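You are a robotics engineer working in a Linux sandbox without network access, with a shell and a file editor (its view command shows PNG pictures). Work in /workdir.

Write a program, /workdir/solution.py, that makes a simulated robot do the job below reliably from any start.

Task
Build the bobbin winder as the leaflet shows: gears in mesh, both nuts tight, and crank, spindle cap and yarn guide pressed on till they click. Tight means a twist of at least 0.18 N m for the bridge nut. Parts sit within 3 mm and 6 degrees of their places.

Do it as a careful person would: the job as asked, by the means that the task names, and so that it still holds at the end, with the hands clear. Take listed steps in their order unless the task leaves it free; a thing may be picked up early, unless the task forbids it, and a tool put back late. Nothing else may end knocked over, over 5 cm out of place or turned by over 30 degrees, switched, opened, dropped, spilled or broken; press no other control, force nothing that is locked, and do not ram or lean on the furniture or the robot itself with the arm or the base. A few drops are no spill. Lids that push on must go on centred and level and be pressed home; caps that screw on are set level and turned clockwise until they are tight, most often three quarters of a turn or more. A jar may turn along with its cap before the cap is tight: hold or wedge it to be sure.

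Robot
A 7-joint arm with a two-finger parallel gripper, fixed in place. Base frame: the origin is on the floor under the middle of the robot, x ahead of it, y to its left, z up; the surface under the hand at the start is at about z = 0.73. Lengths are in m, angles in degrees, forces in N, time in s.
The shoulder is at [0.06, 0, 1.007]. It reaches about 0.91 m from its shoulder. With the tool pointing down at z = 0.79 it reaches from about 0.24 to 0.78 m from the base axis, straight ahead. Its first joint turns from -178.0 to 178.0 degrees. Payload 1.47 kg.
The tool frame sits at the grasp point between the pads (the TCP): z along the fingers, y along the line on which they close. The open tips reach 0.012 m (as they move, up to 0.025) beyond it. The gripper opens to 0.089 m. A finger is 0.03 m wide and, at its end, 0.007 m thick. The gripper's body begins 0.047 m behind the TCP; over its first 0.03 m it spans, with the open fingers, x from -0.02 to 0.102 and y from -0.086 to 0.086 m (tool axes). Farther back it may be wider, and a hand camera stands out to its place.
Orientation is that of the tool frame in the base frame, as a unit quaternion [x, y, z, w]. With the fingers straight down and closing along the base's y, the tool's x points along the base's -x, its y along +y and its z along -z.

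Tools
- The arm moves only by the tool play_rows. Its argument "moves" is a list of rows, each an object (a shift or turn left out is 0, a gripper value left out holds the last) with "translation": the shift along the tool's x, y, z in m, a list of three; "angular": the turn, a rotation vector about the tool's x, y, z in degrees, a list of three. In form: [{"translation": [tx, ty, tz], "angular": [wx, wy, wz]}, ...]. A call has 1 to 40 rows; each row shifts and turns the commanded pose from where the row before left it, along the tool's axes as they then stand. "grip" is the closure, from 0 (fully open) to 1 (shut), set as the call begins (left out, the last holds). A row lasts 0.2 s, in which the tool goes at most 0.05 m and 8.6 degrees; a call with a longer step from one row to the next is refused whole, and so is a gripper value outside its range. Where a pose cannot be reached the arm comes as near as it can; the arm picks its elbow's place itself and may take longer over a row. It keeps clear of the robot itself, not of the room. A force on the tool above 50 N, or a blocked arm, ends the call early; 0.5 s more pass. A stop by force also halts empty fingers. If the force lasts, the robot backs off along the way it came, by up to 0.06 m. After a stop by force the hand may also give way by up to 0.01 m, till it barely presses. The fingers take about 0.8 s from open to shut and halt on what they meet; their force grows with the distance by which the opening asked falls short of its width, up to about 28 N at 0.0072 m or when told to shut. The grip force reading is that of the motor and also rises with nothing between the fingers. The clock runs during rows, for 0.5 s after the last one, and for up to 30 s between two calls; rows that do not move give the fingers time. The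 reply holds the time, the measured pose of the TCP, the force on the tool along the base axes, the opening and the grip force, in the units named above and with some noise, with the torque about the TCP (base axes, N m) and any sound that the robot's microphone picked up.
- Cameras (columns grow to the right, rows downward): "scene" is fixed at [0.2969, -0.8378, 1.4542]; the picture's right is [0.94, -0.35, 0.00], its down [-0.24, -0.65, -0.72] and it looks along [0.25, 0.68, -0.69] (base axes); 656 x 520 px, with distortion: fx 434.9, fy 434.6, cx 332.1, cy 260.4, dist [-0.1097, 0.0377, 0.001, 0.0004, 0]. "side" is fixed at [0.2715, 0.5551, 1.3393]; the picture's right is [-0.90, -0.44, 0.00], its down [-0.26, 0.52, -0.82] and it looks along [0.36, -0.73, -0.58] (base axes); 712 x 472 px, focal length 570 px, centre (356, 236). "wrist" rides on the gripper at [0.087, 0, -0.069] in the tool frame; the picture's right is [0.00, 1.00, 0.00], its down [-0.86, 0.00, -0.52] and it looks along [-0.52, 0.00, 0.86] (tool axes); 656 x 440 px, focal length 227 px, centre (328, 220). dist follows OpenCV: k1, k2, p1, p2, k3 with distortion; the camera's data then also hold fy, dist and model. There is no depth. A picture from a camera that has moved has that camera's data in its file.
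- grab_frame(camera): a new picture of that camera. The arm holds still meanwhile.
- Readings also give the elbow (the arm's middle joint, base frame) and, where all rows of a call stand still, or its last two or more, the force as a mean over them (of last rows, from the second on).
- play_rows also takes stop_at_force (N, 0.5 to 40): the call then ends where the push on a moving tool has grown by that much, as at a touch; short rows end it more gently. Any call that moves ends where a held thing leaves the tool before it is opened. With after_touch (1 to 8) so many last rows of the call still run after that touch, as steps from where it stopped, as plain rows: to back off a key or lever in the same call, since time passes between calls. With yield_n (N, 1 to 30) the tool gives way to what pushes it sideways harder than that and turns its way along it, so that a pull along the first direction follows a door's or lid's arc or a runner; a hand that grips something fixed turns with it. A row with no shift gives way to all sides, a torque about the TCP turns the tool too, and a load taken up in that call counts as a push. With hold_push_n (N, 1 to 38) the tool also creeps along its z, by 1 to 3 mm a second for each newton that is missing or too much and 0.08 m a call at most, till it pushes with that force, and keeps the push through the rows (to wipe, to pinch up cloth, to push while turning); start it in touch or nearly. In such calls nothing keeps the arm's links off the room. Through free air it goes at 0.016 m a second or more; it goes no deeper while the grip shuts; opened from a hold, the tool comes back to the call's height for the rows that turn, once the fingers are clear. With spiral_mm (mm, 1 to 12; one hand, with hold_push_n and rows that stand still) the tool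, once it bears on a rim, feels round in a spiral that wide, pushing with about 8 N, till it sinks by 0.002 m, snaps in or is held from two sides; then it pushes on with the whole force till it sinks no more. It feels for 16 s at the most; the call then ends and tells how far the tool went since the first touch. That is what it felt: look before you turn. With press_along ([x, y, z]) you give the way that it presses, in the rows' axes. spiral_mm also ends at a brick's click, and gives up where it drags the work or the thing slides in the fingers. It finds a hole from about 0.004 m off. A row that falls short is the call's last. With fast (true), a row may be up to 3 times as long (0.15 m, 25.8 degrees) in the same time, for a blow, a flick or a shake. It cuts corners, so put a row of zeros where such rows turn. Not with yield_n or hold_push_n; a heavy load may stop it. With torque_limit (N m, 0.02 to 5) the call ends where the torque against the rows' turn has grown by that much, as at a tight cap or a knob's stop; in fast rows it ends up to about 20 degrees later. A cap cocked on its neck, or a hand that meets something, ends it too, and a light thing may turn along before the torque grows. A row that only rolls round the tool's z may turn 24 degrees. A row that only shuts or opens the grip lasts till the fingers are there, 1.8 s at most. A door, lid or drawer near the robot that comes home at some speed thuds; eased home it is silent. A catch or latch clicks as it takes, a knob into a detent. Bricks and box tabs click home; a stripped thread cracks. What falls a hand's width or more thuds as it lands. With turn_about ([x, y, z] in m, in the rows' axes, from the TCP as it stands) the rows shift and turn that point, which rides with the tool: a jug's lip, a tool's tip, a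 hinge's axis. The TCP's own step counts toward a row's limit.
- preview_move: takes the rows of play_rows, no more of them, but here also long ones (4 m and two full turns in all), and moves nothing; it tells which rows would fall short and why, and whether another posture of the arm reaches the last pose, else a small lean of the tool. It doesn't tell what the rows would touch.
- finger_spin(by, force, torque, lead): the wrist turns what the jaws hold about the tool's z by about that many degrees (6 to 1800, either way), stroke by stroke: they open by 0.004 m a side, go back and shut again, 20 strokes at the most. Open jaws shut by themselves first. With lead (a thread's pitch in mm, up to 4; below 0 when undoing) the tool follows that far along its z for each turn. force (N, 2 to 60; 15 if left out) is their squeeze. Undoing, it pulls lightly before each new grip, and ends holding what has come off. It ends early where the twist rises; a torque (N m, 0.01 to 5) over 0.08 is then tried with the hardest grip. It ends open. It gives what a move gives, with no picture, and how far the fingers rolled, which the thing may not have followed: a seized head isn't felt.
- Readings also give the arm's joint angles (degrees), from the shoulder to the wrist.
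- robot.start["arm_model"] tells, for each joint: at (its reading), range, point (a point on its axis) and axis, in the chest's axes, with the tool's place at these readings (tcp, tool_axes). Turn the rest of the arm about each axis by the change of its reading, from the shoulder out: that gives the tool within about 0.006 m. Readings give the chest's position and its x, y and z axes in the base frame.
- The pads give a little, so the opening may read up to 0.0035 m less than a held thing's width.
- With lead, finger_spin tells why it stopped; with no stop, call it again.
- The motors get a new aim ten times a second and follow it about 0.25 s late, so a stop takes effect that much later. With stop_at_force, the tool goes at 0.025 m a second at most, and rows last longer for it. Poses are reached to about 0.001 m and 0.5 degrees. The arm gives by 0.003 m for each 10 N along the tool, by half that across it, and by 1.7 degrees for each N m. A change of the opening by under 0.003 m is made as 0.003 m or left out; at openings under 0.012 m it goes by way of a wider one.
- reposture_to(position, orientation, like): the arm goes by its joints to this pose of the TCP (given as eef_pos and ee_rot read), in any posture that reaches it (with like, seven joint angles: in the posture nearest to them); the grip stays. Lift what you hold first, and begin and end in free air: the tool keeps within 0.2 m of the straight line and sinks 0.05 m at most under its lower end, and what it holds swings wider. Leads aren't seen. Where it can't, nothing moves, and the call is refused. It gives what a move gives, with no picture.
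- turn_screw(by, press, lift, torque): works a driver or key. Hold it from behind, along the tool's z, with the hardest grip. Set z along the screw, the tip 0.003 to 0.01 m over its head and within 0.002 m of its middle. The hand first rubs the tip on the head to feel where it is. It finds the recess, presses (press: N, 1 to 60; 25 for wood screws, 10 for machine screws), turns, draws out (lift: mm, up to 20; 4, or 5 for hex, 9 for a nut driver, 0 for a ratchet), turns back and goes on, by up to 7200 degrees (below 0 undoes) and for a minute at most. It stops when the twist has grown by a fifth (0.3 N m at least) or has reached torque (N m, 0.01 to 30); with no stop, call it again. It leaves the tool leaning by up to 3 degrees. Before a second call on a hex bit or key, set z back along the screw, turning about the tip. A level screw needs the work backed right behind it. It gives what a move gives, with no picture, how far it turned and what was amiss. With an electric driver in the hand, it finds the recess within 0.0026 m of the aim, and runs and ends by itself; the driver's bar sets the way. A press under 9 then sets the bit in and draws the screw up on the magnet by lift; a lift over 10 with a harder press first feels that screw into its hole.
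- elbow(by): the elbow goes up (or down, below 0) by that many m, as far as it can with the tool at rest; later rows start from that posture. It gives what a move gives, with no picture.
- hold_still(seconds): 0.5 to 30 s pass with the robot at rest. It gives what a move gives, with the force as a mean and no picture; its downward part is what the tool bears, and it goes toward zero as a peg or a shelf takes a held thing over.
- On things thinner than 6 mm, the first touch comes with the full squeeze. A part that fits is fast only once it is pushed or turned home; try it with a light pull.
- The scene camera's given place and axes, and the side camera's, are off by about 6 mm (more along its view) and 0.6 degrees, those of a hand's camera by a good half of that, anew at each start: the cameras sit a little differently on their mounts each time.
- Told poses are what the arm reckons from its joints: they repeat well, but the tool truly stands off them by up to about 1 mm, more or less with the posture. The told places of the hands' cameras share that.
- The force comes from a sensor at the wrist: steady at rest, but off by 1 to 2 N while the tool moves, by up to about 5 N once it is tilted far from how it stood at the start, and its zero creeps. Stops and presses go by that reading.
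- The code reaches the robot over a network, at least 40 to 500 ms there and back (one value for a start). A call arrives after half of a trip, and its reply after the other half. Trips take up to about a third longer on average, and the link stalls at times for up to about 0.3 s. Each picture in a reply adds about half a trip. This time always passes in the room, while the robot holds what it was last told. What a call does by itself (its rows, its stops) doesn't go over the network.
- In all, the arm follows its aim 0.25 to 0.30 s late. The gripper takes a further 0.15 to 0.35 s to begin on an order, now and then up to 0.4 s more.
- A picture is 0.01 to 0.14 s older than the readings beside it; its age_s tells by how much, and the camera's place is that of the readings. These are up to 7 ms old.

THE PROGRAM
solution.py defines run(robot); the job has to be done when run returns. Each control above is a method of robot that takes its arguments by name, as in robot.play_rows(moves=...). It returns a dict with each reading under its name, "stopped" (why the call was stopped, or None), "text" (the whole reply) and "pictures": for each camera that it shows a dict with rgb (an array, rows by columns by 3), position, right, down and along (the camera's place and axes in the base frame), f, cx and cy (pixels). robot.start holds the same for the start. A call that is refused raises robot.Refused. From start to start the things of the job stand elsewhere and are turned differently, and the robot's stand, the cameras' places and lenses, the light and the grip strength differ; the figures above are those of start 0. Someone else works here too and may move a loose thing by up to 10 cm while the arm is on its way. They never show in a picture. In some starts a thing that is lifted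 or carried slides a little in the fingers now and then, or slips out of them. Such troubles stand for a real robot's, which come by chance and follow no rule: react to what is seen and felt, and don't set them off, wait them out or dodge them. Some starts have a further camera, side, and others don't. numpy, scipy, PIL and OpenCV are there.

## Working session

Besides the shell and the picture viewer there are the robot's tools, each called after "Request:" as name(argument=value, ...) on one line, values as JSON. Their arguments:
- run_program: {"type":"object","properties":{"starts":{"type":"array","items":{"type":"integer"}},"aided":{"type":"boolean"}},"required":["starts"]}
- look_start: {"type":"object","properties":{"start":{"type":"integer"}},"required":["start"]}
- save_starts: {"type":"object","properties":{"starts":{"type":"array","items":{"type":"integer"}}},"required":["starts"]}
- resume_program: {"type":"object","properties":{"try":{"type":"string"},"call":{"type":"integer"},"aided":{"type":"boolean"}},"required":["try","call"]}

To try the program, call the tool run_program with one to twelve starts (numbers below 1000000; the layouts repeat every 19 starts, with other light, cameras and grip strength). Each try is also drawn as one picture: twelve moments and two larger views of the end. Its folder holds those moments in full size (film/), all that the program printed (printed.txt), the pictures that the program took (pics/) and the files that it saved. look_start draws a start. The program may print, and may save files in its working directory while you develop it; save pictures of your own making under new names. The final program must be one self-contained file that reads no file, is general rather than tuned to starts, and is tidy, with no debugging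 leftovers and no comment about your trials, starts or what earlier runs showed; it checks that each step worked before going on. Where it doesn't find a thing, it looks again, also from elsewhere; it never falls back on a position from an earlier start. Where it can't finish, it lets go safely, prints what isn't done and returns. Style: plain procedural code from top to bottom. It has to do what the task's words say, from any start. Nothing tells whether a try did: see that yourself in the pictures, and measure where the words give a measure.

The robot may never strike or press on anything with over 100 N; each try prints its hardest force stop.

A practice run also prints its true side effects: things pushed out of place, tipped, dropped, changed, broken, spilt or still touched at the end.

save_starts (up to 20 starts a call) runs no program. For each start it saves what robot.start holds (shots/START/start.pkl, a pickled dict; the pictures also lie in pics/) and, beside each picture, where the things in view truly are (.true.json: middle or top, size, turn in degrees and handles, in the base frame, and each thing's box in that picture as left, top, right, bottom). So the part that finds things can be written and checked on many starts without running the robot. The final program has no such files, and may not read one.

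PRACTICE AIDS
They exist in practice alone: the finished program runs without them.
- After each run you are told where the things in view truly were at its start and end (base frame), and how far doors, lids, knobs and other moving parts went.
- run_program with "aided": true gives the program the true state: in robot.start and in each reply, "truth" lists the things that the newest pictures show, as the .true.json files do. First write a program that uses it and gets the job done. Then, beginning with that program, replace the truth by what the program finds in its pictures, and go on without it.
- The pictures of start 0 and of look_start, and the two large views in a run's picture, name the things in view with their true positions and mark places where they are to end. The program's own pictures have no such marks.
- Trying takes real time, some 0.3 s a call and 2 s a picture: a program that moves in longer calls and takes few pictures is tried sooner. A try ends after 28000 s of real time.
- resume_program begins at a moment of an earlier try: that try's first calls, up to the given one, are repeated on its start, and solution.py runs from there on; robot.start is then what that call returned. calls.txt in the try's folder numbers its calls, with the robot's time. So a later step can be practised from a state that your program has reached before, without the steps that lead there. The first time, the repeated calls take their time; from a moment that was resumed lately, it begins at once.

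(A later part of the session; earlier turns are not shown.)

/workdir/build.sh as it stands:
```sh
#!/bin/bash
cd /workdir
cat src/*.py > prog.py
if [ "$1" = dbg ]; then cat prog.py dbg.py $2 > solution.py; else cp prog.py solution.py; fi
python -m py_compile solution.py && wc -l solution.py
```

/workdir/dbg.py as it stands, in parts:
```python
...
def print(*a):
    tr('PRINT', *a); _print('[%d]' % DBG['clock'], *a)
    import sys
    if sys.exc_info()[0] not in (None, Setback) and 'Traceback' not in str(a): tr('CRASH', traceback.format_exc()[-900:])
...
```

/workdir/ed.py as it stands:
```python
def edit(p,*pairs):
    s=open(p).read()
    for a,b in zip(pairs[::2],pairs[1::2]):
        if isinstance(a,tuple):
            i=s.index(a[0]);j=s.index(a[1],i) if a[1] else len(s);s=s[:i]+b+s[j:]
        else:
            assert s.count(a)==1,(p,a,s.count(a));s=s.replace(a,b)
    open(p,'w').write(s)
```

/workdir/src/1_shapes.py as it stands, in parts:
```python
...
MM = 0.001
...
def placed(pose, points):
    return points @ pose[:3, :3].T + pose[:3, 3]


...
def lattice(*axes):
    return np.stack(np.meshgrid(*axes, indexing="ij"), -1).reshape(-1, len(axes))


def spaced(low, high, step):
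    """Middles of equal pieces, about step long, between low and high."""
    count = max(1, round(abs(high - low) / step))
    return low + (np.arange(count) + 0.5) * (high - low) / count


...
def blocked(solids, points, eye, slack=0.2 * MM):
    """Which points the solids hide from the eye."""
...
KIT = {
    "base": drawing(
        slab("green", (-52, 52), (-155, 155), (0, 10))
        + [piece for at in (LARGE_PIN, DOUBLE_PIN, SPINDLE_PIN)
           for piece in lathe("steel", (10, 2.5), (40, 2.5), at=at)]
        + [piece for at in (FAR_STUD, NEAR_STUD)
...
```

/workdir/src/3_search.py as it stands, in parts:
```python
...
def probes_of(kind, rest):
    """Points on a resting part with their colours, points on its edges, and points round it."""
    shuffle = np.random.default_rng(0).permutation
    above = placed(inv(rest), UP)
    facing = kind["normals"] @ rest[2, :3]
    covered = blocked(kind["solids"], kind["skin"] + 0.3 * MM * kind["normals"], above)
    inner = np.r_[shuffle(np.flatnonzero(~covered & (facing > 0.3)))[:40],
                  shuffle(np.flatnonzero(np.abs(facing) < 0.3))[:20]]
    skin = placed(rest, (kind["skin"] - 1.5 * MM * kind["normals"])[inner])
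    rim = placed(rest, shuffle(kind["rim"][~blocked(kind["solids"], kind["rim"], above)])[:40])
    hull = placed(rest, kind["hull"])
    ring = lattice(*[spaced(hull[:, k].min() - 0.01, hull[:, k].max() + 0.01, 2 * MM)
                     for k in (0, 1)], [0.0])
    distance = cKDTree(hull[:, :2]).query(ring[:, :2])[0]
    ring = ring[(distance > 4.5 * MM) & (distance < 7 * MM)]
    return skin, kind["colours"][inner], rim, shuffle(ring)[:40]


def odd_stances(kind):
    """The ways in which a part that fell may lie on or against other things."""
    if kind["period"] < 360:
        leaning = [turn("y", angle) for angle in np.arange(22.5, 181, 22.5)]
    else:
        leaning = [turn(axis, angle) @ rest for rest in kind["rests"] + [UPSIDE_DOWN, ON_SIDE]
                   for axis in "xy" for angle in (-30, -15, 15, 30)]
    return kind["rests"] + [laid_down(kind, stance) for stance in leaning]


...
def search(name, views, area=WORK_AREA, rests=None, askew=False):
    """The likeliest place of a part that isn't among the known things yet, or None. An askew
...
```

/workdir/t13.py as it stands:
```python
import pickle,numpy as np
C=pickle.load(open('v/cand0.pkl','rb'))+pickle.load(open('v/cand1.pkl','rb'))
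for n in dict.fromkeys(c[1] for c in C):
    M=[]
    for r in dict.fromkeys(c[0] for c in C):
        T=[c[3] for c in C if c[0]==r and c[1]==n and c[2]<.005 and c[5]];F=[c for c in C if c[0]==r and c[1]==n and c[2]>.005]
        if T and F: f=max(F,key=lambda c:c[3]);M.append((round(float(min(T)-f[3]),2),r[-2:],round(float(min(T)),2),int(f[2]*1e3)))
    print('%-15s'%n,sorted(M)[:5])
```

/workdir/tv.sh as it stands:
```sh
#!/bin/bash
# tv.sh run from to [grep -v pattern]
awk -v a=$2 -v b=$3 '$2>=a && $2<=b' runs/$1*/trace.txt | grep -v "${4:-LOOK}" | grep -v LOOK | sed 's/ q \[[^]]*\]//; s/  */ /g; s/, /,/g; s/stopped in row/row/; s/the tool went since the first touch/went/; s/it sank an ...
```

```bash
cd /workdir && export OMP_NUM_THREADS=1 OPENBLAS_NUM_THREADS=1 && cat > t.py <<'E'
from ed import edit
edit('src/3_search.py',
('    ring = lattice(*[spaced(hull[:, k].min()','def odd_stances'),
'''    foot = hull[hull[:, 2] < 0.08, :2]
    ring = lattice(*[spaced(side.min() - 0.01, side.max() + 0.01, 2 * MM) for side in foot.T], [0])
    distance = cKDTree(foot).query(ring[:, :2])[0]
    ring = shuffle(ring[(distance > 4.5 * MM) & (distance < 7 * MM)])
    under = blocked(kind["solids"], placed(inv(rest), ring), above)
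    return skin, kind["colours"][inner], rim, ring[np.argsort(under, kind="stable")[:40]]


''')
E
python t.py && cat > t.py <<'E'
from lab import *
for n,k in KIT.items():
    if n in('base','leaflet'): continue
    print(n,min(min(len(x) for x in probes_of(k,r)) for r in odd_stances(k)),end='; ')
E
python t.py && (python t12.py 0 2 > v/t12a.txt 2>&1 & python t12.py 1 2 > v/t12b.txt 2>&1; wait); cat v/t12a.txt v/t12b.txt | cut -c1-200 | paste - - -; python t13.py | cut -c1-150
```

```text
bridge 40; large gear 40; double gear 40; spindle gear 36; crank 40; yarn guide 40; bobbin 40; spacer 40; drive collar 40; tension disc 40; nut 40; tension weight 40; spindle cap 40; 019_start19 ['leaflet 0.68']	019_start21 ['leaflet 0.71']	019_start23 ['leaflet 0.68']
024_start25 ['leaflet 0.68']	024_start28 ['leaflet 0.72']	024_start30 ['leaflet 0.75']
024_start34 ['leaflet 0.70']	024_start36 ['leaflet 0.76']	025_start41 ['leaflet 0.76']
025_start43 ['leaflet 0.68']	025_start45 ['leaflet 0.70']	025_start47 ['leaflet 0.67']
025_start49 ['leaflet 0.73']	025_start51 ['leaflet 0.76']	019_start20 ['leaflet 0.75']
019_start22 ['leaflet 0.75']	019_start24 ['leaflet 0.69']	024_start27 ['leaflet 0.70']
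024_start29 ['leaflet 0.69']	024_start32 ['leaflet 0.74']	024_start35 ['leaflet 0.73']
025_start40 ['leaflet 0.76']	025_start42 ['leaflet 0.69']	025_start44 ['leaflet 0.70']
025_start46 ['leaflet 0.68']	025_start48 ['leaflet 0.69']	025_start50 ['leaflet 0.67']
bridge          [(0.06, '40', 0.82, 21), (0.08, '45', 0.84, 20), (0.09, '36', 0.76, 21), (0.09, '51', 0.9, 21), (0.1, '19', 0.83, 21)]
large gear      []
double gear     [(0.12, '46', 0.62, 576), (0.15, '23', 0.59, 655), (0.15, '50', 0.58, 527), (0.22, '19', 0.56, 522), (0.22, '42', 0.63, 676)]
spindle gear    [(0.26, '20', 0.51, 611)]
crank           [(-0.01, '30', 0.6, 738), (0.04, '25', 0.66, 954), (0.11, '24', 0.58, 1102), (0.15, '49', 0.6, 743), (0.18, '43', 0.61, 1125)]
yarn guide      [(0.03, '36', 0.57, 1032), (0.06, '32', 0.68, 858), (0.07, '35', 0.68, 805), (0.09, '51', 0.69, 871), (0.11, '19', 0.7, 11)]
bobbin          [(0.33, '50', 0.72, 1104), (0.37, '35', 0.71, 1255), (0.41, '23', 0.72, 1341), (0.41, '42', 0.73, 1343), (0.42, '29', 0.76, 1103)]
spacer          [(0.23, '49', 0.61, 154), (0.27, '50', 0.69, 77), (0.28, '19', 0.72, 468), (0.29, '36', 0.72, 241), (0.29, '44', 0.66, 220)]
drive collar    [(0.42, '34', 0.78, 1029), (0.47, '30', 0.81, 788), (0.48, '44', 0.83, 1078), (0.48, '49', 0.81, 782), (0.49, '25', 0.83, 1083)]
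tension disc    [(0.06, '50', 0.66, 479), (0.13, '36', 0.67, 731), (0.16, '46', 0.74, 617), (0.16, '51', 0.72, 1054), (0.17, '27', 0.75, 618)]
nut             [(0.06, '50', 0.64, 479), (0.09, '42', 0.63, 948), (0.12, '23', 0.58, 926), (0.13, '48', 0.68, 448), (0.14, '22', 0.66, 999)]
tension weight  [(0.23, '24', 0.69, 965), (0.24, '25', 0.67, 958), (0.24, '45', 0.76, 1179), (0.25, '49', 0.72, 1209), (0.26, '30', 0.67, 1203)]
spindle cap     []
```

```bash
cd /workdir && export OMP_NUM_THREADS=1 OPENBLAS_NUM_THREADS=1 && (python t15.py 026_start56 026_start57 026_start58 > v/a.txt & python t15.py 026_start60 026_start64 026_start69 026_start52:0 > v/b.txt; wait); cat v/a.txt v/b.txt; ./build.sh dbg exp_drop.py
```

```text
026_start56 double gear true [-69.  85.  26.] 11 found ('0.72', True, array([ 1., -0., -0.]), 11) 34s grasp double gear (True, 0.018000000000000002, 15) 2s
026_start57 double gear true [75. 79. 28.] 0 found ('0.64', True, array([ 0., -0.,  1.]), 0) 35s grasp double gear (True, 0.018000000000000002, 0) 2s
026_start58 spindle gear true [-109.  -14.   70.] 0 found ('0.56', False, array([ 1., -0.,  0.]), 0) 15s grasp spindle gear (False, 0.0078, 0) 0s
026_start60 spindle gear true [ 56. 134.  15.] 94 found ('0.63', True, array([ 1., -0., -2.]), 95) 33s grasp spindle gear (True, 0.0172, 0) 1s
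026_start64 spindle gear true [-42. 124.  18.] 98 found ('0.66', True, array([-0.,  1., -2.]), 98) 30s grasp spindle gear (True, 0.0172, 0) 1s
026_start69 large gear true [-50.  85.  47.] 34 found ('0.62', True, array([ 1., -1.,  1.]), 33) 22s grasp large gear (True, 0.0175, 15) 0s
026_start52:0 spacer true [193. -94.   9.] 90 found ('0.66', False, array([ 1., -0., -0.]), 90) 4s grasp None None 2s
1934 solution.py
```

Request:
run_program(starts=[56,57,58,59,60,64,69,63], aided=true)

```text
start 56: the program ran to its end; ended at 1527 s after 769 calls; force stops 0; side effects: none; picture: runs/027_start56/film.png
truly, at the start (base frame, m): spindle gear middle [0.529, 0.341, 0.8], turned -65.0 degrees; double gear middle [0.285, 0.246, 0.748], turned -25.0 degrees; large gear middle [0.684, 0.411, 0.769], turned 31.0 degrees; spacer middle [0.388, 0.236, 0.749], turned -99.0 degrees; spacer middle [0.647, 0.301, 0.749], turned 2.0 degrees; bridge middle [0.689, 0.129, 0.735], turned -104.0 degrees; drive collar middle [0.827, -0.209, 0.736], turned -109.0 degrees; wooden bobbin middle [0.607, -0.349, 0.763], turned 59.0 degrees; tension disc middle [0.679, -0.26, 0.734], turned 6.0 degrees; tension weight middle [0.612, -0.257, 0.739], turned -24.0 degrees; bridge nut middle [0.527, -0.29, 0.736], turned 177.0 degrees; bridge nut middle [0.587, -0.193, 0.736], turned -126.0 degrees; crank middle [0.505, -0.385, 0.741], turned 10.0 degrees; spindle cap middle [0.398, -0.177, 0.739], turned -13.0 degrees; yarn guide middle [0.509, -0.168, 0.738], turned -116.0 degrees; winder base middle [0.563, 0.06, 0.766], turned -90.0 degrees
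truly, at the end (base frame, m): spindle gear middle [0.563, 0.02, 0.81], turned 125.0 degrees; double gear middle [0.563, 0.072, 0.758], turned -6.0 degrees; large gear middle [0.563, 0.132, 0.778], turned 2.0 degrees; spacer middle [0.563, -0.021, 0.759], turned -68.0 degrees; spacer middle [0.563, 0.195, 0.759], turned 61.0 degrees; bridge middle [0.563, 0.087, 0.783], turned -90.0 degrees; drive collar middle [0.827, -0.209, 0.736], turned -109.0 degrees; wooden bobbin middle [0.607, -0.349, 0.763], turned 59.0 degrees; tension disc middle [0.679, -0.26, 0.734], turned 6.0 degrees; tension weight middle [0.612, -0.257, 0.739], turned -24.0 degrees; bridge nut middle [0.563, 0.195, 0.8], turned -57.0 degrees; bridge nut middle [0.563, -0.022, 0.8], turned -42.0 degrees; crank middle [0.739, -0.06, 0.741], turned 119.0 degrees; spindle cap middle [0.398, -0.177, 0.739], turned -13.0 degrees; yarn guide middle [0.509, -0.168, 0.738], turned -116.0 degrees; bobbin winder leaflet middle [0.862, 0.087, 0.863], turned -94.0 degrees
[121] Beginning again: the double gear slipped out of the fingers.
[216] Beginning again: the double gear slipped out of the fingers.
[414] Beginning again: the spindle gear slipped out of the fingers.
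[690] Beginning again: the large gear slipped out of the fingers.
[983] Beginning again: the nut slipped out of the fingers.
[1290] Beginning again: the crank slipped out of the fingers.
[1356] Beginning again: the crank can't be reached.
[1442] Beginning again: the crank can't be reached.
[1513] Beginning again: the crank can't be reached.
[1526] Not done: crank, drive collar, bobbin, spindle cap, tension disc, yarn guide, tension weight.

start 57: the program ran to its end; ended at 673 s after 419 calls; force stops 0; side effects: none; picture: runs/027_start57/film.png
truly, at the start (base frame, m): spindle gear middle [0.881, 0.115, 0.8], turned -85.0 degrees; double gear middle [0.657, 0.035, 0.748], turned 17.0 degrees; large gear middle [0.547, 0.18, 0.77], turned -1.0 degrees; spacer middle [0.743, -0.128, 0.749], turned 8.0 degrees; spacer middle [0.452, -0.125, 0.749], turned -8.0 degrees; bridge middle [0.677, -0.188, 0.735], turned 85.0 degrees; drive collar middle [0.614, -0.414, 0.736], turned -91.0 degrees; wooden bobbin middle [0.548, -0.513, 0.763], turned 70.0 degrees; tension disc middle [0.43, -0.558, 0.734], turned 52.0 degrees; tension weight middle [0.496, -0.396, 0.739], turned 40.0 degrees; bridge nut middle [0.424, -0.194, 0.736], turned 1.0 degrees; bridge nut middle [0.368, -0.32, 0.736], turned -118.0 degrees; crank middle [0.382, -0.426, 0.741], turned 22.0 degrees; spindle cap middle [0.56, -0.459, 0.739], turned -166.0 degrees; yarn guide middle [0.639, -0.496, 0.738], turned 14.0 degrees; winder base middle [0.563, -0.19, 0.766], turned -90.0 degrees
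truly, at the end (base frame, m): spindle gear middle [0.563, -0.23, 0.81], turned -165.0 degrees; double gear middle [0.563, -0.178, 0.758], turned -74.0 degrees; large gear middle [0.563, -0.118, 0.778], turned -25.0 degrees; spacer middle [0.563, -0.055, 0.759], turned -22.0 degrees; spacer middle [0.563, -0.271, 0.759], turned -117.0 degrees; bridge middle [0.722, -0.138, 0.735], turned 87.0 degrees; drive collar middle [0.614, -0.414, 0.736], turned -91.0 degrees; wooden bobbin middle [0.548, -0.513, 0.763], turned 70.0 degrees; tension disc middle [0.43, -0.558, 0.734], turned 52.0 degrees; tension weight middle [0.496, -0.396, 0.739], turned 40.0 degrees; bridge nut middle [0.424, -0.194, 0.736], turned 1.0 degrees; bridge nut middle [0.368, -0.32, 0.736], turned -118.0 degrees; crank middle [0.382, -0.426, 0.741], turned 22.0 degrees; spindle cap middle [0.56, -0.459, 0.739], turned -166.0 degrees; yarn guide middle [0.639, -0.496, 0.738], turned 14.0 degrees; winder base middle [0.563, -0.19, 0.766], turned -90.0 degrees
[103] Beginning again: the double gear slipped out of the fingers.
[342] Beginning again: the large gear slipped out of the fingers.
[455] Beginning again: the spacer slipped out of the fingers.
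[629] Beginning again: the fingers met something beside the bridge.
[646] Beginning again: the fingers met something beside the bridge.
[654] Beginning again: the bridge stands a little elsewhere.
[666] Beginning again: the fingers met something beside the bridge.
[673] Not done: bridge, nut, nut, crank, drive collar, bobbin, spindle cap, tension disc, yarn guide, tension weight.

start 58: the program ran to its end; ended at 815 s after 503 calls; force stops 0; side effects: none; picture: runs/027_start58/film.png
truly, at the start (base frame, m): spindle gear middle [0.457, -0.043, 0.8], turned -110.0 degrees; double gear middle [0.729, 0.145, 0.748], turned -88.0 degrees; large gear middle [0.488, 0.25, 0.768], turned 28.0 degrees; spacer middle [0.743, 0.074, 0.749], turned -129.0 degrees; spacer middle [0.643, 0.411, 0.749], turned -100.0 degrees; bridge middle [0.702, -0.091, 0.735], turned -89.0 degrees; drive collar middle [0.593, -0.269, 0.736], turned 131.0 degrees; wooden bobbin middle [0.742, -0.431, 0.763], turned -158.0 degrees; tension disc middle [0.596, -0.448, 0.734], turned -66.0 degrees; tension weight middle [0.619, -0.35, 0.739], turned 38.0 degrees; bridge nut middle [0.502, -0.131, 0.736], turned 11.0 degrees; bridge nut middle [0.835, -0.287, 0.736], turned -141.0 degrees; crank middle [0.45, -0.411, 0.741], turned 160.0 degrees; spindle cap middle [0.504, -0.346, 0.739], turned -52.0 degrees; yarn guide middle [0.42, -0.288, 0.738], turned -147.0 degrees; winder base middle [0.613, -0.04, 0.766], turned -90.0 degrees
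truly, at the end (base frame, m): spindle gear middle [0.613, -0.08, 0.81], turned -91.0 degrees; double gear middle [0.613, -0.028, 0.758], turned -175.0 degrees; large gear middle [0.613, 0.032, 0.778], turned 9.0 degrees; spacer middle [0.613, 0.095, 0.759], turned -38.0 degrees; spacer middle [0.613, -0.122, 0.759], turned -136.0 degrees; bridge middle [0.542, 0.032, 0.74], turned -89.0 degrees; drive collar middle [0.593, -0.269, 0.736], turned 131.0 degrees; wooden bobbin middle [0.742, -0.431, 0.763], turned -158.0 degrees; tension disc middle [0.596, -0.448, 0.734], turned -66.0 degrees; tension weight middle [0.619, -0.35, 0.739], turned 38.0 degrees; bridge nut middle [0.466, -0.17, 0.736], turned -19.0 degrees; bridge nut middle [0.835, -0.287, 0.736], turned -141.0 degrees; crank middle [0.45, -0.411, 0.741], turned 160.0 degrees; spindle cap middle [0.504, -0.346, 0.739], turned -52.0 degrees; yarn guide middle [0.42, -0.288, 0.738], turned -147.0 degrees; winder base middle [0.613, -0.04, 0.766], turned -90.0 degrees
[103] Beginning again: the double gear slipped out of the fingers.
[378] Beginning again: the spacer slipped out of the fingers.
[599] Beginning again: the bridge slipped out of the fingers.
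[687] Beginning again: the bridge can't be reached.
[740] Beginning again: the bridge can't be reached.
[798] Beginning again: the bridge can't be reached.
[814] Not done: bridge, nut, nut, crank, drive collar, bobbin, spindle cap, tension disc, yarn guide, tension weight.

start 59: the program ran to its end; ended at 1263 s after 719 calls; force stops 0; side effects: none; picture: runs/027_start59/film.png
truly, at the start (base frame, m): spindle gear middle [0.391, 0.195, 0.8], turned -68.0 degrees; double gear middle [0.559, 0.312, 0.748], turned -75.0 degrees; large gear middle [0.354, 0.096, 0.768], turned -8.0 degrees; spacer middle [0.554, 0.204, 0.749], turned 141.0 degrees; spacer middle [0.612, 0.23, 0.749], turned 20.0 degrees; bridge middle [0.697, -0.028, 0.735], turned 76.0 degrees; drive collar middle [0.813, -0.325, 0.736], turned 161.0 degrees; wooden bobbin middle [0.666, -0.469, 0.763], turned -177.0 degrees; tension disc middle [0.624, -0.208, 0.734], turned -99.0 degrees; tension weight middle [0.686, -0.317, 0.739], turned 117.0 degrees; bridge nut middle [0.576, -0.368, 0.736], turned 176.0 degrees; bridge nut middle [0.442, -0.216, 0.736], turned -64.0 degrees; crank middle [0.447, -0.013, 0.741], turned 112.0 degrees; spindle cap middle [0.503, -0.358, 0.739], turned -129.0 degrees; yarn guide middle [0.515, -0.195, 0.738], turned -8.0 degrees; winder base middle [0.563, 0.01, 0.766], turned -90.0 degrees
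truly, at the end (base frame, m): spindle gear middle [0.563, -0.031, 0.81], turned 53.0 degrees; double gear middle [0.563, 0.022, 0.758], turned -112.0 degrees; large gear middle [0.563, 0.082, 0.778], turned 27.0 degrees; spacer middle [0.564, -0.072, 0.759], turned -23.0 degrees; spacer middle [0.563, 0.146, 0.759], turned 80.0 degrees; bridge middle [0.562, 0.038, 0.783], turned -90.0 degrees; drive collar middle [0.813, -0.325, 0.736], turned 161.0 degrees; wooden bobbin middle [0.666, -0.469, 0.763], turned -177.0 degrees; tension disc middle [0.624, -0.208, 0.734], turned -99.0 degrees; tension weight middle [0.686, -0.317, 0.739], turned 117.0 degrees; bridge nut middle [0.563, 0.145, 0.8], turned -109.0 degrees; bridge nut middle [0.567, 0.057, 0.801], turned 0.0 degrees; crank middle [0.418, -0.02, 0.741], turned 54.0 degrees; spindle cap middle [0.503, -0.358, 0.739], turned -129.0 degrees; yarn guide middle [0.515, -0.195, 0.738], turned -8.0 degrees; winder base middle [0.563, 0.01, 0.766], turned -90.0 degrees
[155] Beginning again: the spindle gear slipped out of the fingers.
[372] Beginning again: the large gear slipped out of the fingers.
[506] Beginning again: the spacer slipped out of the fingers.
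[733] Beginning again: the bridge slipped out of the fingers.
[929] Beginning again: the nut slipped out of the fingers.
[1036] Beginning again: the nut can't be reached.
[1105] Beginning again: the nut can't be reached.
[1174] Beginning again: the nut can't be reached.
[1244] Beginning again: the nut can't be reached.
[1262] Not done: nut, crank, drive collar, bobbin, spindle cap, tension disc, yarn guide, tension weight.

start 60: the program ran to its end; ended at 1347 s after 837 calls; force stops 0; side effects: none; picture: runs/027_start60/film.png
truly, at the start (base frame, m): spindle gear middle [0.419, 0.386, 0.8], turned -87.0 degrees; double gear middle [0.398, 0.084, 0.748], turned -57.0 degrees; large gear middle [0.454, 0.271, 0.768], turned -50.0 degrees; spacer middle [0.696, 0.345, 0.749], turned -131.0 degrees; spacer middle [0.72, 0.075, 0.749], turned 114.0 degrees; bridge middle [0.657, 0.043, 0.735], turned -86.0 degrees; drive collar middle [0.702, -0.115, 0.736], turned -67.0 degrees; wooden bobbin middle [0.637, -0.295, 0.763], turned 4.0 degrees; tension disc middle [0.745, -0.271, 0.734], turned 41.0 degrees; tension weight middle [0.501, -0.288, 0.739], turned 125.0 degrees; bridge nut middle [0.437, -0.221, 0.736], turned -150.0 degrees; bridge nut middle [0.522, -0.231, 0.736], turned -155.0 degrees; crank middle [0.381, -0.049, 0.741], turned -110.0 degrees; spindle cap middle [0.612, -0.238, 0.739], turned 135.0 degrees; yarn guide middle [0.863, -0.306, 0.738], turned -106.0 degrees; locking pin middle [0.496, 0.503, 0.758], turned -90.0 degrees
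truly, at the end (base frame, m): spindle gear middle [0.563, -0.031, 0.81], turned -143.0 degrees; double gear middle [0.563, 0.022, 0.758], turned -119.0 degrees; large gear middle [0.563, 0.082, 0.778], turned 10.0 degrees; spacer middle [0.563, 0.144, 0.759], turned 80.0 degrees; spacer middle [0.563, -0.072, 0.759], turned 40.0 degrees; bridge middle [0.563, 0.037, 0.783], turned -90.0 degrees; drive collar middle [0.563, -0.031, 0.798], turned 26.0 degrees; wooden bobbin middle [0.38, -0.308, 0.75], turned 135.0 degrees; tension disc middle [0.745, -0.271, 0.734], turned 41.0 degrees; tension weight middle [0.501, -0.288, 0.739], turned 125.0 degrees; bridge nut middle [0.563, -0.072, 0.8], turned -148.0 degrees; bridge nut middle [0.563, 0.145, 0.8], turned -64.0 degrees; crank middle [0.563, 0.062, 0.826], turned -90.0 degrees; spindle cap middle [0.612, -0.238, 0.739], turned 135.0 degrees; yarn guide middle [0.863, -0.306, 0.738], turned -106.0 degrees
[89] Beginning again: something is no longer where it was.
[169] Beginning again: the double gear slipped out of the fingers.
[342] Beginning again: the spindle gear slipped out of the fingers.
[507] Beginning again: the large gear slipped out of the fingers.
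[670] Beginning again: the spacer slipped out of the fingers.
[1179] Beginning again: the bobbin slipped out of the fingers.
[1272] Beginning again: the bobbin stands a little elsewhere.
[1281] Beginning again: something is no longer where it was.
[1327] One view is left out: the arm refused a move (it found no way there; nothing moved).
[1340] Beginning again: the bobbin stands a little elsewhere.
[1347] Not done: bobbin, spindle cap, tension disc, yarn guide, tension weight.

start 64: the program ran to its end; ended at 633 s after 380 calls; force stops 0; side effects: none; picture: runs/027_start64/film.png
truly, at the start (base frame, m): spindle gear middle [0.787, 0.47, 0.8], turned 137.0 degrees; double gear middle [0.64, 0.337, 0.748], turned 9.0 degrees; large gear middle [0.431, 0.323, 0.768], turned -98.0 degrees; spacer middle [0.561, 0.401, 0.749], turned -4.0 degrees; spacer middle [0.705, 0.24, 0.749], turned -167.0 degrees; bridge middle [0.673, 0.046, 0.735], turned -87.0 degrees; drive collar middle [0.636, -0.178, 0.736], turned 50.0 degrees; wooden bobbin middle [0.645, -0.3, 0.763], turned -23.0 degrees; tension disc middle [0.413, -0.174, 0.734], turned -2.0 degrees; tension weight middle [0.718, -0.41, 0.739], turned 152.0 degrees; bridge nut middle [0.724, -0.115, 0.736], turned -68.0 degrees; bridge nut middle [0.523, -0.316, 0.736], turned 23.0 degrees; crank middle [0.539, -0.147, 0.741], turned -30.0 degrees; spindle cap middle [0.416, -0.027, 0.739], turned 96.0 degrees; yarn guide middle [0.592, -0.235, 0.738], turned -73.0 degrees; winder base middle [0.563, 0.06, 0.766], turned -90.0 degrees
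truly, at the end (base frame, m): spindle gear middle [0.563, 0.02, 0.81], turned 101.0 degrees; double gear middle [0.563, 0.072, 0.758], turned -1.0 degrees; large gear middle [0.563, 0.132, 0.778], turned -130.0 degrees; spacer middle [0.563, 0.196, 0.759], turned 41.0 degrees; spacer middle [0.563, -0.022, 0.759], turned -32.0 degrees; bridge middle [0.647, 0.066, 0.735], turned -86.0 degrees; drive collar middle [0.636, -0.178, 0.736], turned 50.0 degrees; wooden bobbin middle [0.645, -0.3, 0.763], turned -23.0 degrees; tension disc middle [0.413, -0.174, 0.734], turned -2.0 degrees; tension weight middle [0.718, -0.41, 0.739], turned 152.0 degrees; bridge nut middle [0.724, -0.115, 0.736], turned -68.0 degrees; bridge nut middle [0.523, -0.316, 0.736], turned 23.0 degrees; crank middle [0.539, -0.147, 0.741], turned -30.0 degrees; spindle cap middle [0.416, -0.027, 0.739], turned 96.0 degrees; yarn guide middle [0.592, -0.235, 0.738], turned -73.0 degrees; winder base middle [0.563, 0.06, 0.766], turned -90.0 degrees
[262] Beginning again: the spacer slipped out of the fingers.
[443] Beginning again: the bridge slipped out of the fingers.
[495] Beginning again: the bridge can't be reached.
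[556] Beginning again: the bridge can't be reached.
[616] Beginning again: the bridge can't be reached.
[633] Not done: bridge, nut, nut, crank, drive collar, bobbin, spindle cap, tension disc, yarn guide, tension weight.

start 69: the program ran to its end; ended at 1239 s after 584 calls; force stops 0; side effects: none; picture: runs/027_start69/film.png
truly, at the start (base frame, m): spindle gear middle [0.639, 0.303, 0.8], turned 89.0 degrees; double gear middle [0.711, 0.135, 0.748], turned 149.0 degrees; large gear middle [0.756, 0.317, 0.768], turned 123.0 degrees; spacer middle [0.606, 0.387, 0.749], turned 125.0 degrees; spacer middle [0.476, 0.285, 0.749], turned 59.0 degrees; bridge middle [0.743, -0.146, 0.735], turned -75.0 degrees; drive collar middle [0.593, -0.321, 0.736], turned -5.0 degrees; wooden bobbin middle [0.818, -0.356, 0.763], turned 121.0 degrees; tension disc middle [0.537, -0.343, 0.734], turned -143.0 degrees; tension weight middle [0.439, -0.354, 0.739], turned 113.0 degrees; bridge nut middle [0.528, -0.255, 0.736], turned 84.0 degrees; bridge nut middle [0.5, -0.154, 0.736], turned 85.0 degrees; crank middle [0.559, -0.53, 0.741], turned -86.0 degrees; spindle cap middle [0.589, -0.417, 0.739], turned 157.0 degrees; yarn guide middle [0.682, -0.351, 0.738], turned -133.0 degrees; winder base middle [0.613, -0.09, 0.766], turned -90.0 degrees
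truly, at the end (base frame, m): 
[164] Beginning again: the spindle gear slipped out of the fingers.
[371] Beginning again: the large gear slipped out of the fingers.
[678] Beginning again: something is no longer where it was.
[773] Beginning again: the nut slipped out of the fingers.
[942] Beginning again: the nut isn't at its place.
[1218] Beginning again: the nut doesn't go home.
[1238] Not done: nut, nut, crank, drive collar, bobbin, spindle cap, tension disc, yarn guide, tension weight.

start 63: the program ran to its end; ended at 281 s after 171 calls; force stops 0; side effects: none; picture: runs/027_start63/film.png
truly, at the start (base frame, m): spindle gear middle [0.472, 0.347, 0.8], turned -23.0 degrees; double gear middle [0.707, 0.549, 0.748], turned -97.0 degrees; large gear middle [0.424, 0.154, 0.768], turned -79.0 degrees; spacer middle [0.562, 0.455, 0.749], turned -145.0 degrees; spacer middle [0.632, 0.401, 0.749], turned -156.0 degrees; bridge middle [0.69, 0.091, 0.735], turned -72.0 degrees; drive collar middle [0.629, -0.343, 0.736], turned -95.0 degrees; wooden bobbin middle [0.561, -0.135, 0.763], turned 37.0 degrees; tension disc middle [0.549, -0.275, 0.734], turned -83.0 degrees; tension weight middle [0.625, -0.141, 0.739], turned -59.0 degrees; bridge nut middle [0.699, -0.357, 0.736], turned 75.0 degrees; bridge nut middle [0.394, -0.166, 0.736], turned -174.0 degrees; crank middle [0.466, -0.136, 0.741], turned 89.0 degrees; spindle cap middle [0.663, -0.279, 0.739], turned -135.0 degrees; yarn guide middle [0.742, -0.117, 0.738], turned -19.0 degrees; locking pin middle [0.496, 0.603, 0.758], turned -90.0 degrees
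truly, at the end (base frame, m): spindle gear middle [0.548, 0.413, 0.74], turned -52.0 degrees; double gear middle [0.563, 0.123, 0.758], turned 166.0 degrees; large gear middle [0.424, 0.154, 0.768], turned -79.0 degrees; spacer middle [0.562, 0.455, 0.749], turned -145.0 degrees; spacer middle [0.632, 0.401, 0.749], turned -156.0 degrees; bridge middle [0.69, 0.091, 0.735], turned -72.0 degrees; drive collar middle [0.629, -0.343, 0.736], turned -95.0 degrees; wooden bobbin middle [0.561, -0.135, 0.763], turned 37.0 degrees; tension disc middle [0.549, -0.275, 0.734], turned -83.0 degrees; tension weight middle [0.625, -0.141, 0.739], turned -59.0 degrees; bridge nut middle [0.699, -0.357, 0.736], turned 75.0 degrees; bridge nut middle [0.394, -0.166, 0.736], turned -174.0 degrees; crank middle [0.466, -0.136, 0.741], turned 89.0 degrees; spindle cap middle [0.663, -0.279, 0.739], turned -135.0 degrees; yarn guide middle [0.742, -0.117, 0.738], turned -19.0 degrees; locking pin middle [0.496, 0.603, 0.758], turned -90.0 degrees
truly, parts that move: light switch rocker turns from -7 (shut) to 7 (open) degrees: 7 at the start, 7 to 7 on the way, 7 at the end
[168] Beginning again: the spindle gear slipped out of the fingers.
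[242] Beginning again: the fingers met something beside the spindle gear.
[256] Beginning again: the fingers met something beside the spindle gear.
[272] Beginning again: the fingers met something beside the spindle gear.
[280] Not done: spindle gear, large gear, spacer, spacer, bridge, nut, nut, crank, drive collar, bobbin, spindle cap, tension disc, yarn guide, tension weight.
```

```bash
cd /workdir
./tv.sh 027_start57 600 675 | cut -c1-190; grep -c CRASH runs/027_*/trace.txt
```

```text
 368 601.2 . play 5 p [0.5623,-0.2729,0.8703] F [0.6,1.0,0.7] Tz 0.01 o 0.018 g 27.0 
 370 602.7 . play 4 p [0.562,-0.2723,0.8547] F [0.6,1.2,0.8] Tz 0.01 o 0.018 g 28.1 
 371 603.9 . play 3 p [0.5618,-0.2726,0.855] F [0.4,1.3,0.7] Tz 0.01 o 0.018 g 28.1 
 372 610.4 . play 32 stop_a=4 p [0.562,-0.2732,0.7878] F [0.5,1.2,1.5] Tz 0.01 o 0.018 g 27.7 row 30: touch
 372 610.4 FEEL_WAY -> short 7.7 (7s)
 372 610.4 LET_GO 
 373 611.6 . play 1 grip=0.71 p [0.562,-0.2731,0.7877] F [0.5,1.1,0.9] Tz 0.01 o 0.026 g 0.0 
 374 613.6 . play 7 p [0.5613,-0.2726,0.8479] F [0.6,1.2,0.7] Tz 0.01 o 0.026 g 0.0 
 375 613.6 FOLLOW_BASE -> True 0.67 err [-0.6 -0.1 -0.3] tilt 0 (0s)
 375 613.6 RATING spacer 0.38 1
 375 613.6 IS_SEATED -> spacer True err [-0.7 -1.1 0. ] tilt 0 (0s)
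 375 613.6 DO_STEP -> True (95s)
 375 613.6 DO_STEP bridge
 375 613.6 CHOOSE_PART -> (array([ 0.677 ,-0.1892,0.735 ]),'az -95 tilt 0',0.05,False) (0s)
 376 615.3 . play 2 p [0.5615,-0.2731,0.9232] F [0.6,1.0,1.0] Tz 0.01 o 0.026 g 0.0 
 377 616.6 . play 1 grip=0.44 p [0.5614,-0.2731,0.9232] F [0.5,1.2,0.7] Tz 0.01 o 0.05 g 0.0 
 378 620.7 . repo 0 p [0.6773,-0.19,0.9225] F [0.4,0.9,1.1] Tz 0.02 o 0.05 g 0.1 
 379 622.0 . play 4 p [0.6767,-0.1889,0.8459] F [0.7,1.2,0.5] Tz 0.01 o 0.05 g 0.2 
 380 622.0 IS_THERE -> bridge True 0.84 err [-0.4 -0.9 0. ] tilt 0 (0s)
 381 624.2 . play 6 p [0.6763,-0.1888,0.7912] F [0.5,1.2,0.7] Tz 0.01 o 0.05 g 0.1 
 382 624.2 IS_THERE -> bridge True 0.28 err [-40.9 -51.7 0. ] tilt 0 (0s)
 383 625.5 . play 3 p [0.6804,-0.189,0.7909] F [0.3,0.6,1.3] Tz 0.01 o 0.05 g 0.1 
 384 626.7 . play 3 p [0.6798,-0.1901,0.7907] F [0.8,1.1,0.7] Tz 0.01 o 0.05 g 0.1 
 385 629.2 . play 11 stop_a=4 p [0.6811,-0.1899,0.7629] F [1.0,0.4,1.1] Tz 0.01 o 0.05 g 0.5 row 10: touch
 385 629.2 FEEL_WAY -> short 7.1 (1s)
 385 629.2 PRINT Beginning again: the fingers met something beside the bridge.
 385 629.2 GET_CLEAR 
 386 630.6 . play 4 p [0.6809,-0.1894,0.763] F [0.5,0.7,0.6] Tz 0.01 o 0.05 g 0.1 
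 387 632.4 . play 6 p [0.6813,-0.1903,0.8125] F [0.5,0.7,0.6] Tz 0.01 o 0.05 g 0.1 
 388 633.6 . play 3 p [0.6805,-0.1895,0.8125] F [0.3,0.7,0.6] Tz 0.01 o 0.05 g 0.2 
 388 633.6 CHOOSE_PART -> (array([ 0.6801,-0.1897,0.735 ]),'az -94 tilt 0',0.05,False) (0s)
 389 635.4 . play 1 p [0.6803,-0.1888,0.8447] F [0.2,1.0,0.6] Tz 0.02 o 0.05 g 0.0 
 390 637.0 . repo 0 p [0.6796,-0.1896,0.8455] F [0.4,0.8,0.5] Tz 0.02 o 0.05 g 0.1 
 391 638.2 . play 3 p [0.6809,-0.1903,0.8457] F [0.2,0.9,0.5] Tz 0.01 o 0.05 g 0.0 
 392 638.2 IS_THERE -> bridge True 0.27 err [-39.7 -48.1 0. ] tilt 0 (0s)
 393 640.1 . play 6 p [0.6808,-0.1849,0.791] F [0.4,1.3,0.7] Tz 0.01 o 0.05 g 0.0 
 394 641.3 . play 3 p [0.6809,-0.1867,0.7912] F [0.0,1.2,0.6] Tz 0.02 o 0.05 g 0.1 
 395 641.3 IS_THERE -> bridge True 0.33 err [-39.8 -45.8 0. ] tilt 0 (0s)
 396 642.6 . play 3 p [0.6815,-0.1845,0.7903] F [0.1,1.1,1.0] Tz 0.02 o 0.05 g 0.0 
 397 643.8 . play 3 p [0.6819,-0.1835,0.791] F [0.3,0.8,1.0] Tz 0.02 o 0.05 g 0.0 
 398 646.4 . play 11 stop_a=4 p [0.6818,-0.1832,0.7623] F [0.4,0.9,0.8] Tz 0.01 o 0.05 g 0.1 row 10: touch
 398 646.4 FEEL_WAY -> short 6.6 (1s)
 398 646.4 PRINT Beginning again: the fingers met something beside the bridge.
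 398 646.4 GET_CLEAR 
 399 647.8 . play 4 p [0.6818,-0.1832,0.7623] F [0.1,0.9,1.5] Tz 0.02 o 0.05 g 0.1 
 400 649.5 . play 6 p [0.6812,-0.1829,0.8123] F [0.6,0.8,0.8] Tz 0.01 o 0.05 g 0.0 
 400 649.5 CHOOSE_PART -> (array([ 0.6812,-0.1838,0.735 ]),'az -94 tilt 0',0.05,False) (0s)
 401 651.3 . play 1 p [0.6814,-0.1828,0.8437] F [0.1,0.7,0.7] Tz 0.02 o 0.05 g 0.2 
 402 652.9 . repo 0 p [0.6807,-0.1839,0.846] F [0.3,1.1,0.9] Tz 0.02 o 0.05 g 0.1 
 403 654.1 . play 3 p [0.6823,-0.1839,0.845] F [0.4,0.9,0.8] Tz 0.03 o 0.05 g 0.0 
 404 654.1 IS_THERE -> bridge True 0.29 err [-39.8 -52. 0. ] tilt 0 (0s)
 404 654.1 PRINT Beginning again: the bridge stands a little elsewhere.
 404 654.1 GET_CLEAR 
 405 655.6 . play 4 p [0.6823,-0.1839,0.845] F [0.5,0.9,1.1] Tz 0.02 o 0.05 g 0.0 
 406 657.4 . play 6 p [0.6822,-0.1839,0.8953] F [0.4,1.3,0.9] Tz 0.02 o 0.05 g 0.1 
 406 657.4 CHOOSE_PART -> (array([ 0.6822,-0.19 ,0.735 ]),'az -93 tilt 0',0.05,False) (0s)
 407 658.4 . repo 0 p [0.6819,-0.1897,0.8952] F [0.4,1.0,0.7] Tz 0.02 o 0.05 g 0.0 
 408 659.8 . play 4 p [0.6829,-0.1902,0.8461] F [0.1,0.7,0.7] Tz 0.02 o 0.05 g 0.0 
 409 659.8 IS_THERE -> bridge True 0.28 err [-39.8 -47.3 0. ] tilt 0 (0s)
 410 661.7 . play 6 p [0.6813,-0.1849,0.7908] F [0.5,0.6,0.7] Tz 0.02 o 0.05 g 0.0 
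 411 662.9 . play 3 p [0.6826,-0.1855,0.7907] F [0.2,1.2,1.0] Tz 0.01 o 0.05 g 0.0 
 412 662.9 IS_THERE -> bridge True 0.32 err [-39.8 -44.9 0. ] tilt 0 (0s)
 413 664.2 . play 3 p [0.6822,-0.1827,0.7908] F [0.4,1.0,1.0] Tz 0.01 o 0.05 g 0.2 
 414 666.8 . play 11 stop_a=4 p [0.6838,-0.1829,0.7626] F [0.1,0.9,1.6] Tz 0.01 o 0.05 g 0.0 row 10: touch
 414 666.8 FEEL_WAY -> short 6.9 (2s)
 414 666.8 PRINT Beginning again: the fingers met something beside the bridge.
 414 666.8 GET_CLEAR 
 415 668.2 . play 4 p [0.6839,-0.1829,0.7626] F [-0.7,0.9,2.2] Tz 0.0 o 0.05 g 0.2 
 416 670.0 . play 6 p [0.6836,-0.1828,0.8126] F [0.2,1.0,0.7] Tz 0.01 o 0.05 g 0.1 
 416 670.0 DO_STEP -> False (33s)
 416 670.0 GET_CLEAR 
 417 671.4 . play 4 p [0.6836,-0.1828,0.8125] F [0.4,1.1,1.0] Tz 0.0 o 0.05 g 0.0 
 418 673.2 . play 6 p [0.6827,-0.1828,0.8621] F [0.6,1.2,1.0] Tz 0.01 o 0.05 g 0.1 
 418 673.2 PRINT Not done: bridge,nut,nut,crank,drive collar,bobbin,spindle cap,tension disc,yarn guide,tension weight.
runs/027_start56/trace.txt:0
runs/027_start57/trace.txt:0
runs/027_start58/trace.txt:0
runs/027_start59/trace.txt:0
runs/027_start60/trace.txt:0
runs/027_start63/trace.txt:0
runs/027_start64/trace.txt:0
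runs/027_start69/trace.txt:0
```

```bash
cd /workdir && cat > t.py <<'E'
import glob,re,numpy as np,collections
G=collections.defaultdict(list);B=collections.defaultdict(list)
for f in glob.glob('runs/02[467]_*/trace.txt'):
    for l in open(f):
        m=re.search(r'IS_THERE -> ([a-z ]+) (True|False) ([\d.]+) err \[([^\]]+)\] tilt (\d+)',l)
        if m:
            e=np.linalg.norm([float(x) for x in m[4].split()]);(G if e<4 else B)[m[1]].append((float(m[3]),f[5:8]+'_'+f.split('start')[1][:2],l.split()[0],round(e)))
for n in G:
    g=sorted(G[n]);print('%-14s'%n,len(g),'low',[x[0] for x in g[:5]],'5%%: %.2f med %.2f'%(g[len(g)//20][0],g[len(g)//2][0]),'| bad',len(B[n]),[(x[0],x[1],x[3]) for x in sorted(B[n])[::-1][:4]])
E
python t.py
```

```text
double gear    79 low [0.31, 0.42, 0.56, 0.57, 0.59] 5%: 0.57 med 0.67 | bad 3 [(0.18, '024_25', 63), (0.0, '027_60', 93), (0.0, '026_57', 101)]
large gear     128 low [0.56, 0.57, 0.58, 0.58, 0.58] 5%: 0.58 med 0.66 | bad 0 []
crank          153 low [0.51, 0.52, 0.52, 0.53, 0.54] 5%: 0.55 med 0.62 | bad 1 [(0.12, '027_59', 30)]
bridge         148 low [0.16, 0.34, 0.45, 0.47, 0.48] 5%: 0.55 med 0.79 | bad 26 [(0.48, '024_36', 585), (0.48, '024_36', 595), (0.47, '024_36', 589), (0.46, '024_36', 582)]
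spindle gear   117 low [0.48, 0.5, 0.51, 0.51, 0.51] 5%: 0.51 med 0.57 | bad 3 [(0.67, '027_59', 6), (0.62, '027_59', 5), (0.55, '027_56', 5)]
yarn guide     153 low [0.54, 0.58, 0.59, 0.61, 0.62] 5%: 0.63 med 0.72 | bad 1 [(0.01, '024_35', 859)]
bobbin         127 low [0.57, 0.58, 0.6, 0.63, 0.64] 5%: 0.65 med 0.78 | bad 5 [(0.71, '027_60', 8), (0.69, '027_60', 7), (0.56, '027_60', 5), (0.18, '027_60', 7)]
spacer         306 low [0.49, 0.58, 0.64, 0.65, 0.66] 5%: 0.70 med 0.80 | bad 0 []
drive collar   120 low [0.44, 0.47, 0.5, 0.55, 0.59] 5%: 0.65 med 0.79 | bad 0 []
tension disc   125 low [0.55, 0.58, 0.61, 0.61, 0.62] 5%: 0.62 med 0.75 | bad 1 [(0.0, '024_32', 79)]
nut            202 low [0.61, 0.61, 0.61, 0.61, 0.65] 5%: 0.67 med 0.76 | bad 4 [(0.7, '024_29', 182), (0.67, '024_29', 157), (0.6, '024_29', 182), (0.01, '027_69', 72)]
tension weight 164 low [0.43, 0.47, 0.49, 0.5, 0.5] 5%: 0.59 med 0.70 | bad 2 [(0.68, '027_60', 5), (0.62, '027_60', 6)]
spindle cap    127 low [0.58, 0.59, 0.62, 0.63, 0.63] 5%: 0.64 med 0.73 | bad 1 [(0.52, '024_35', 4)]
```

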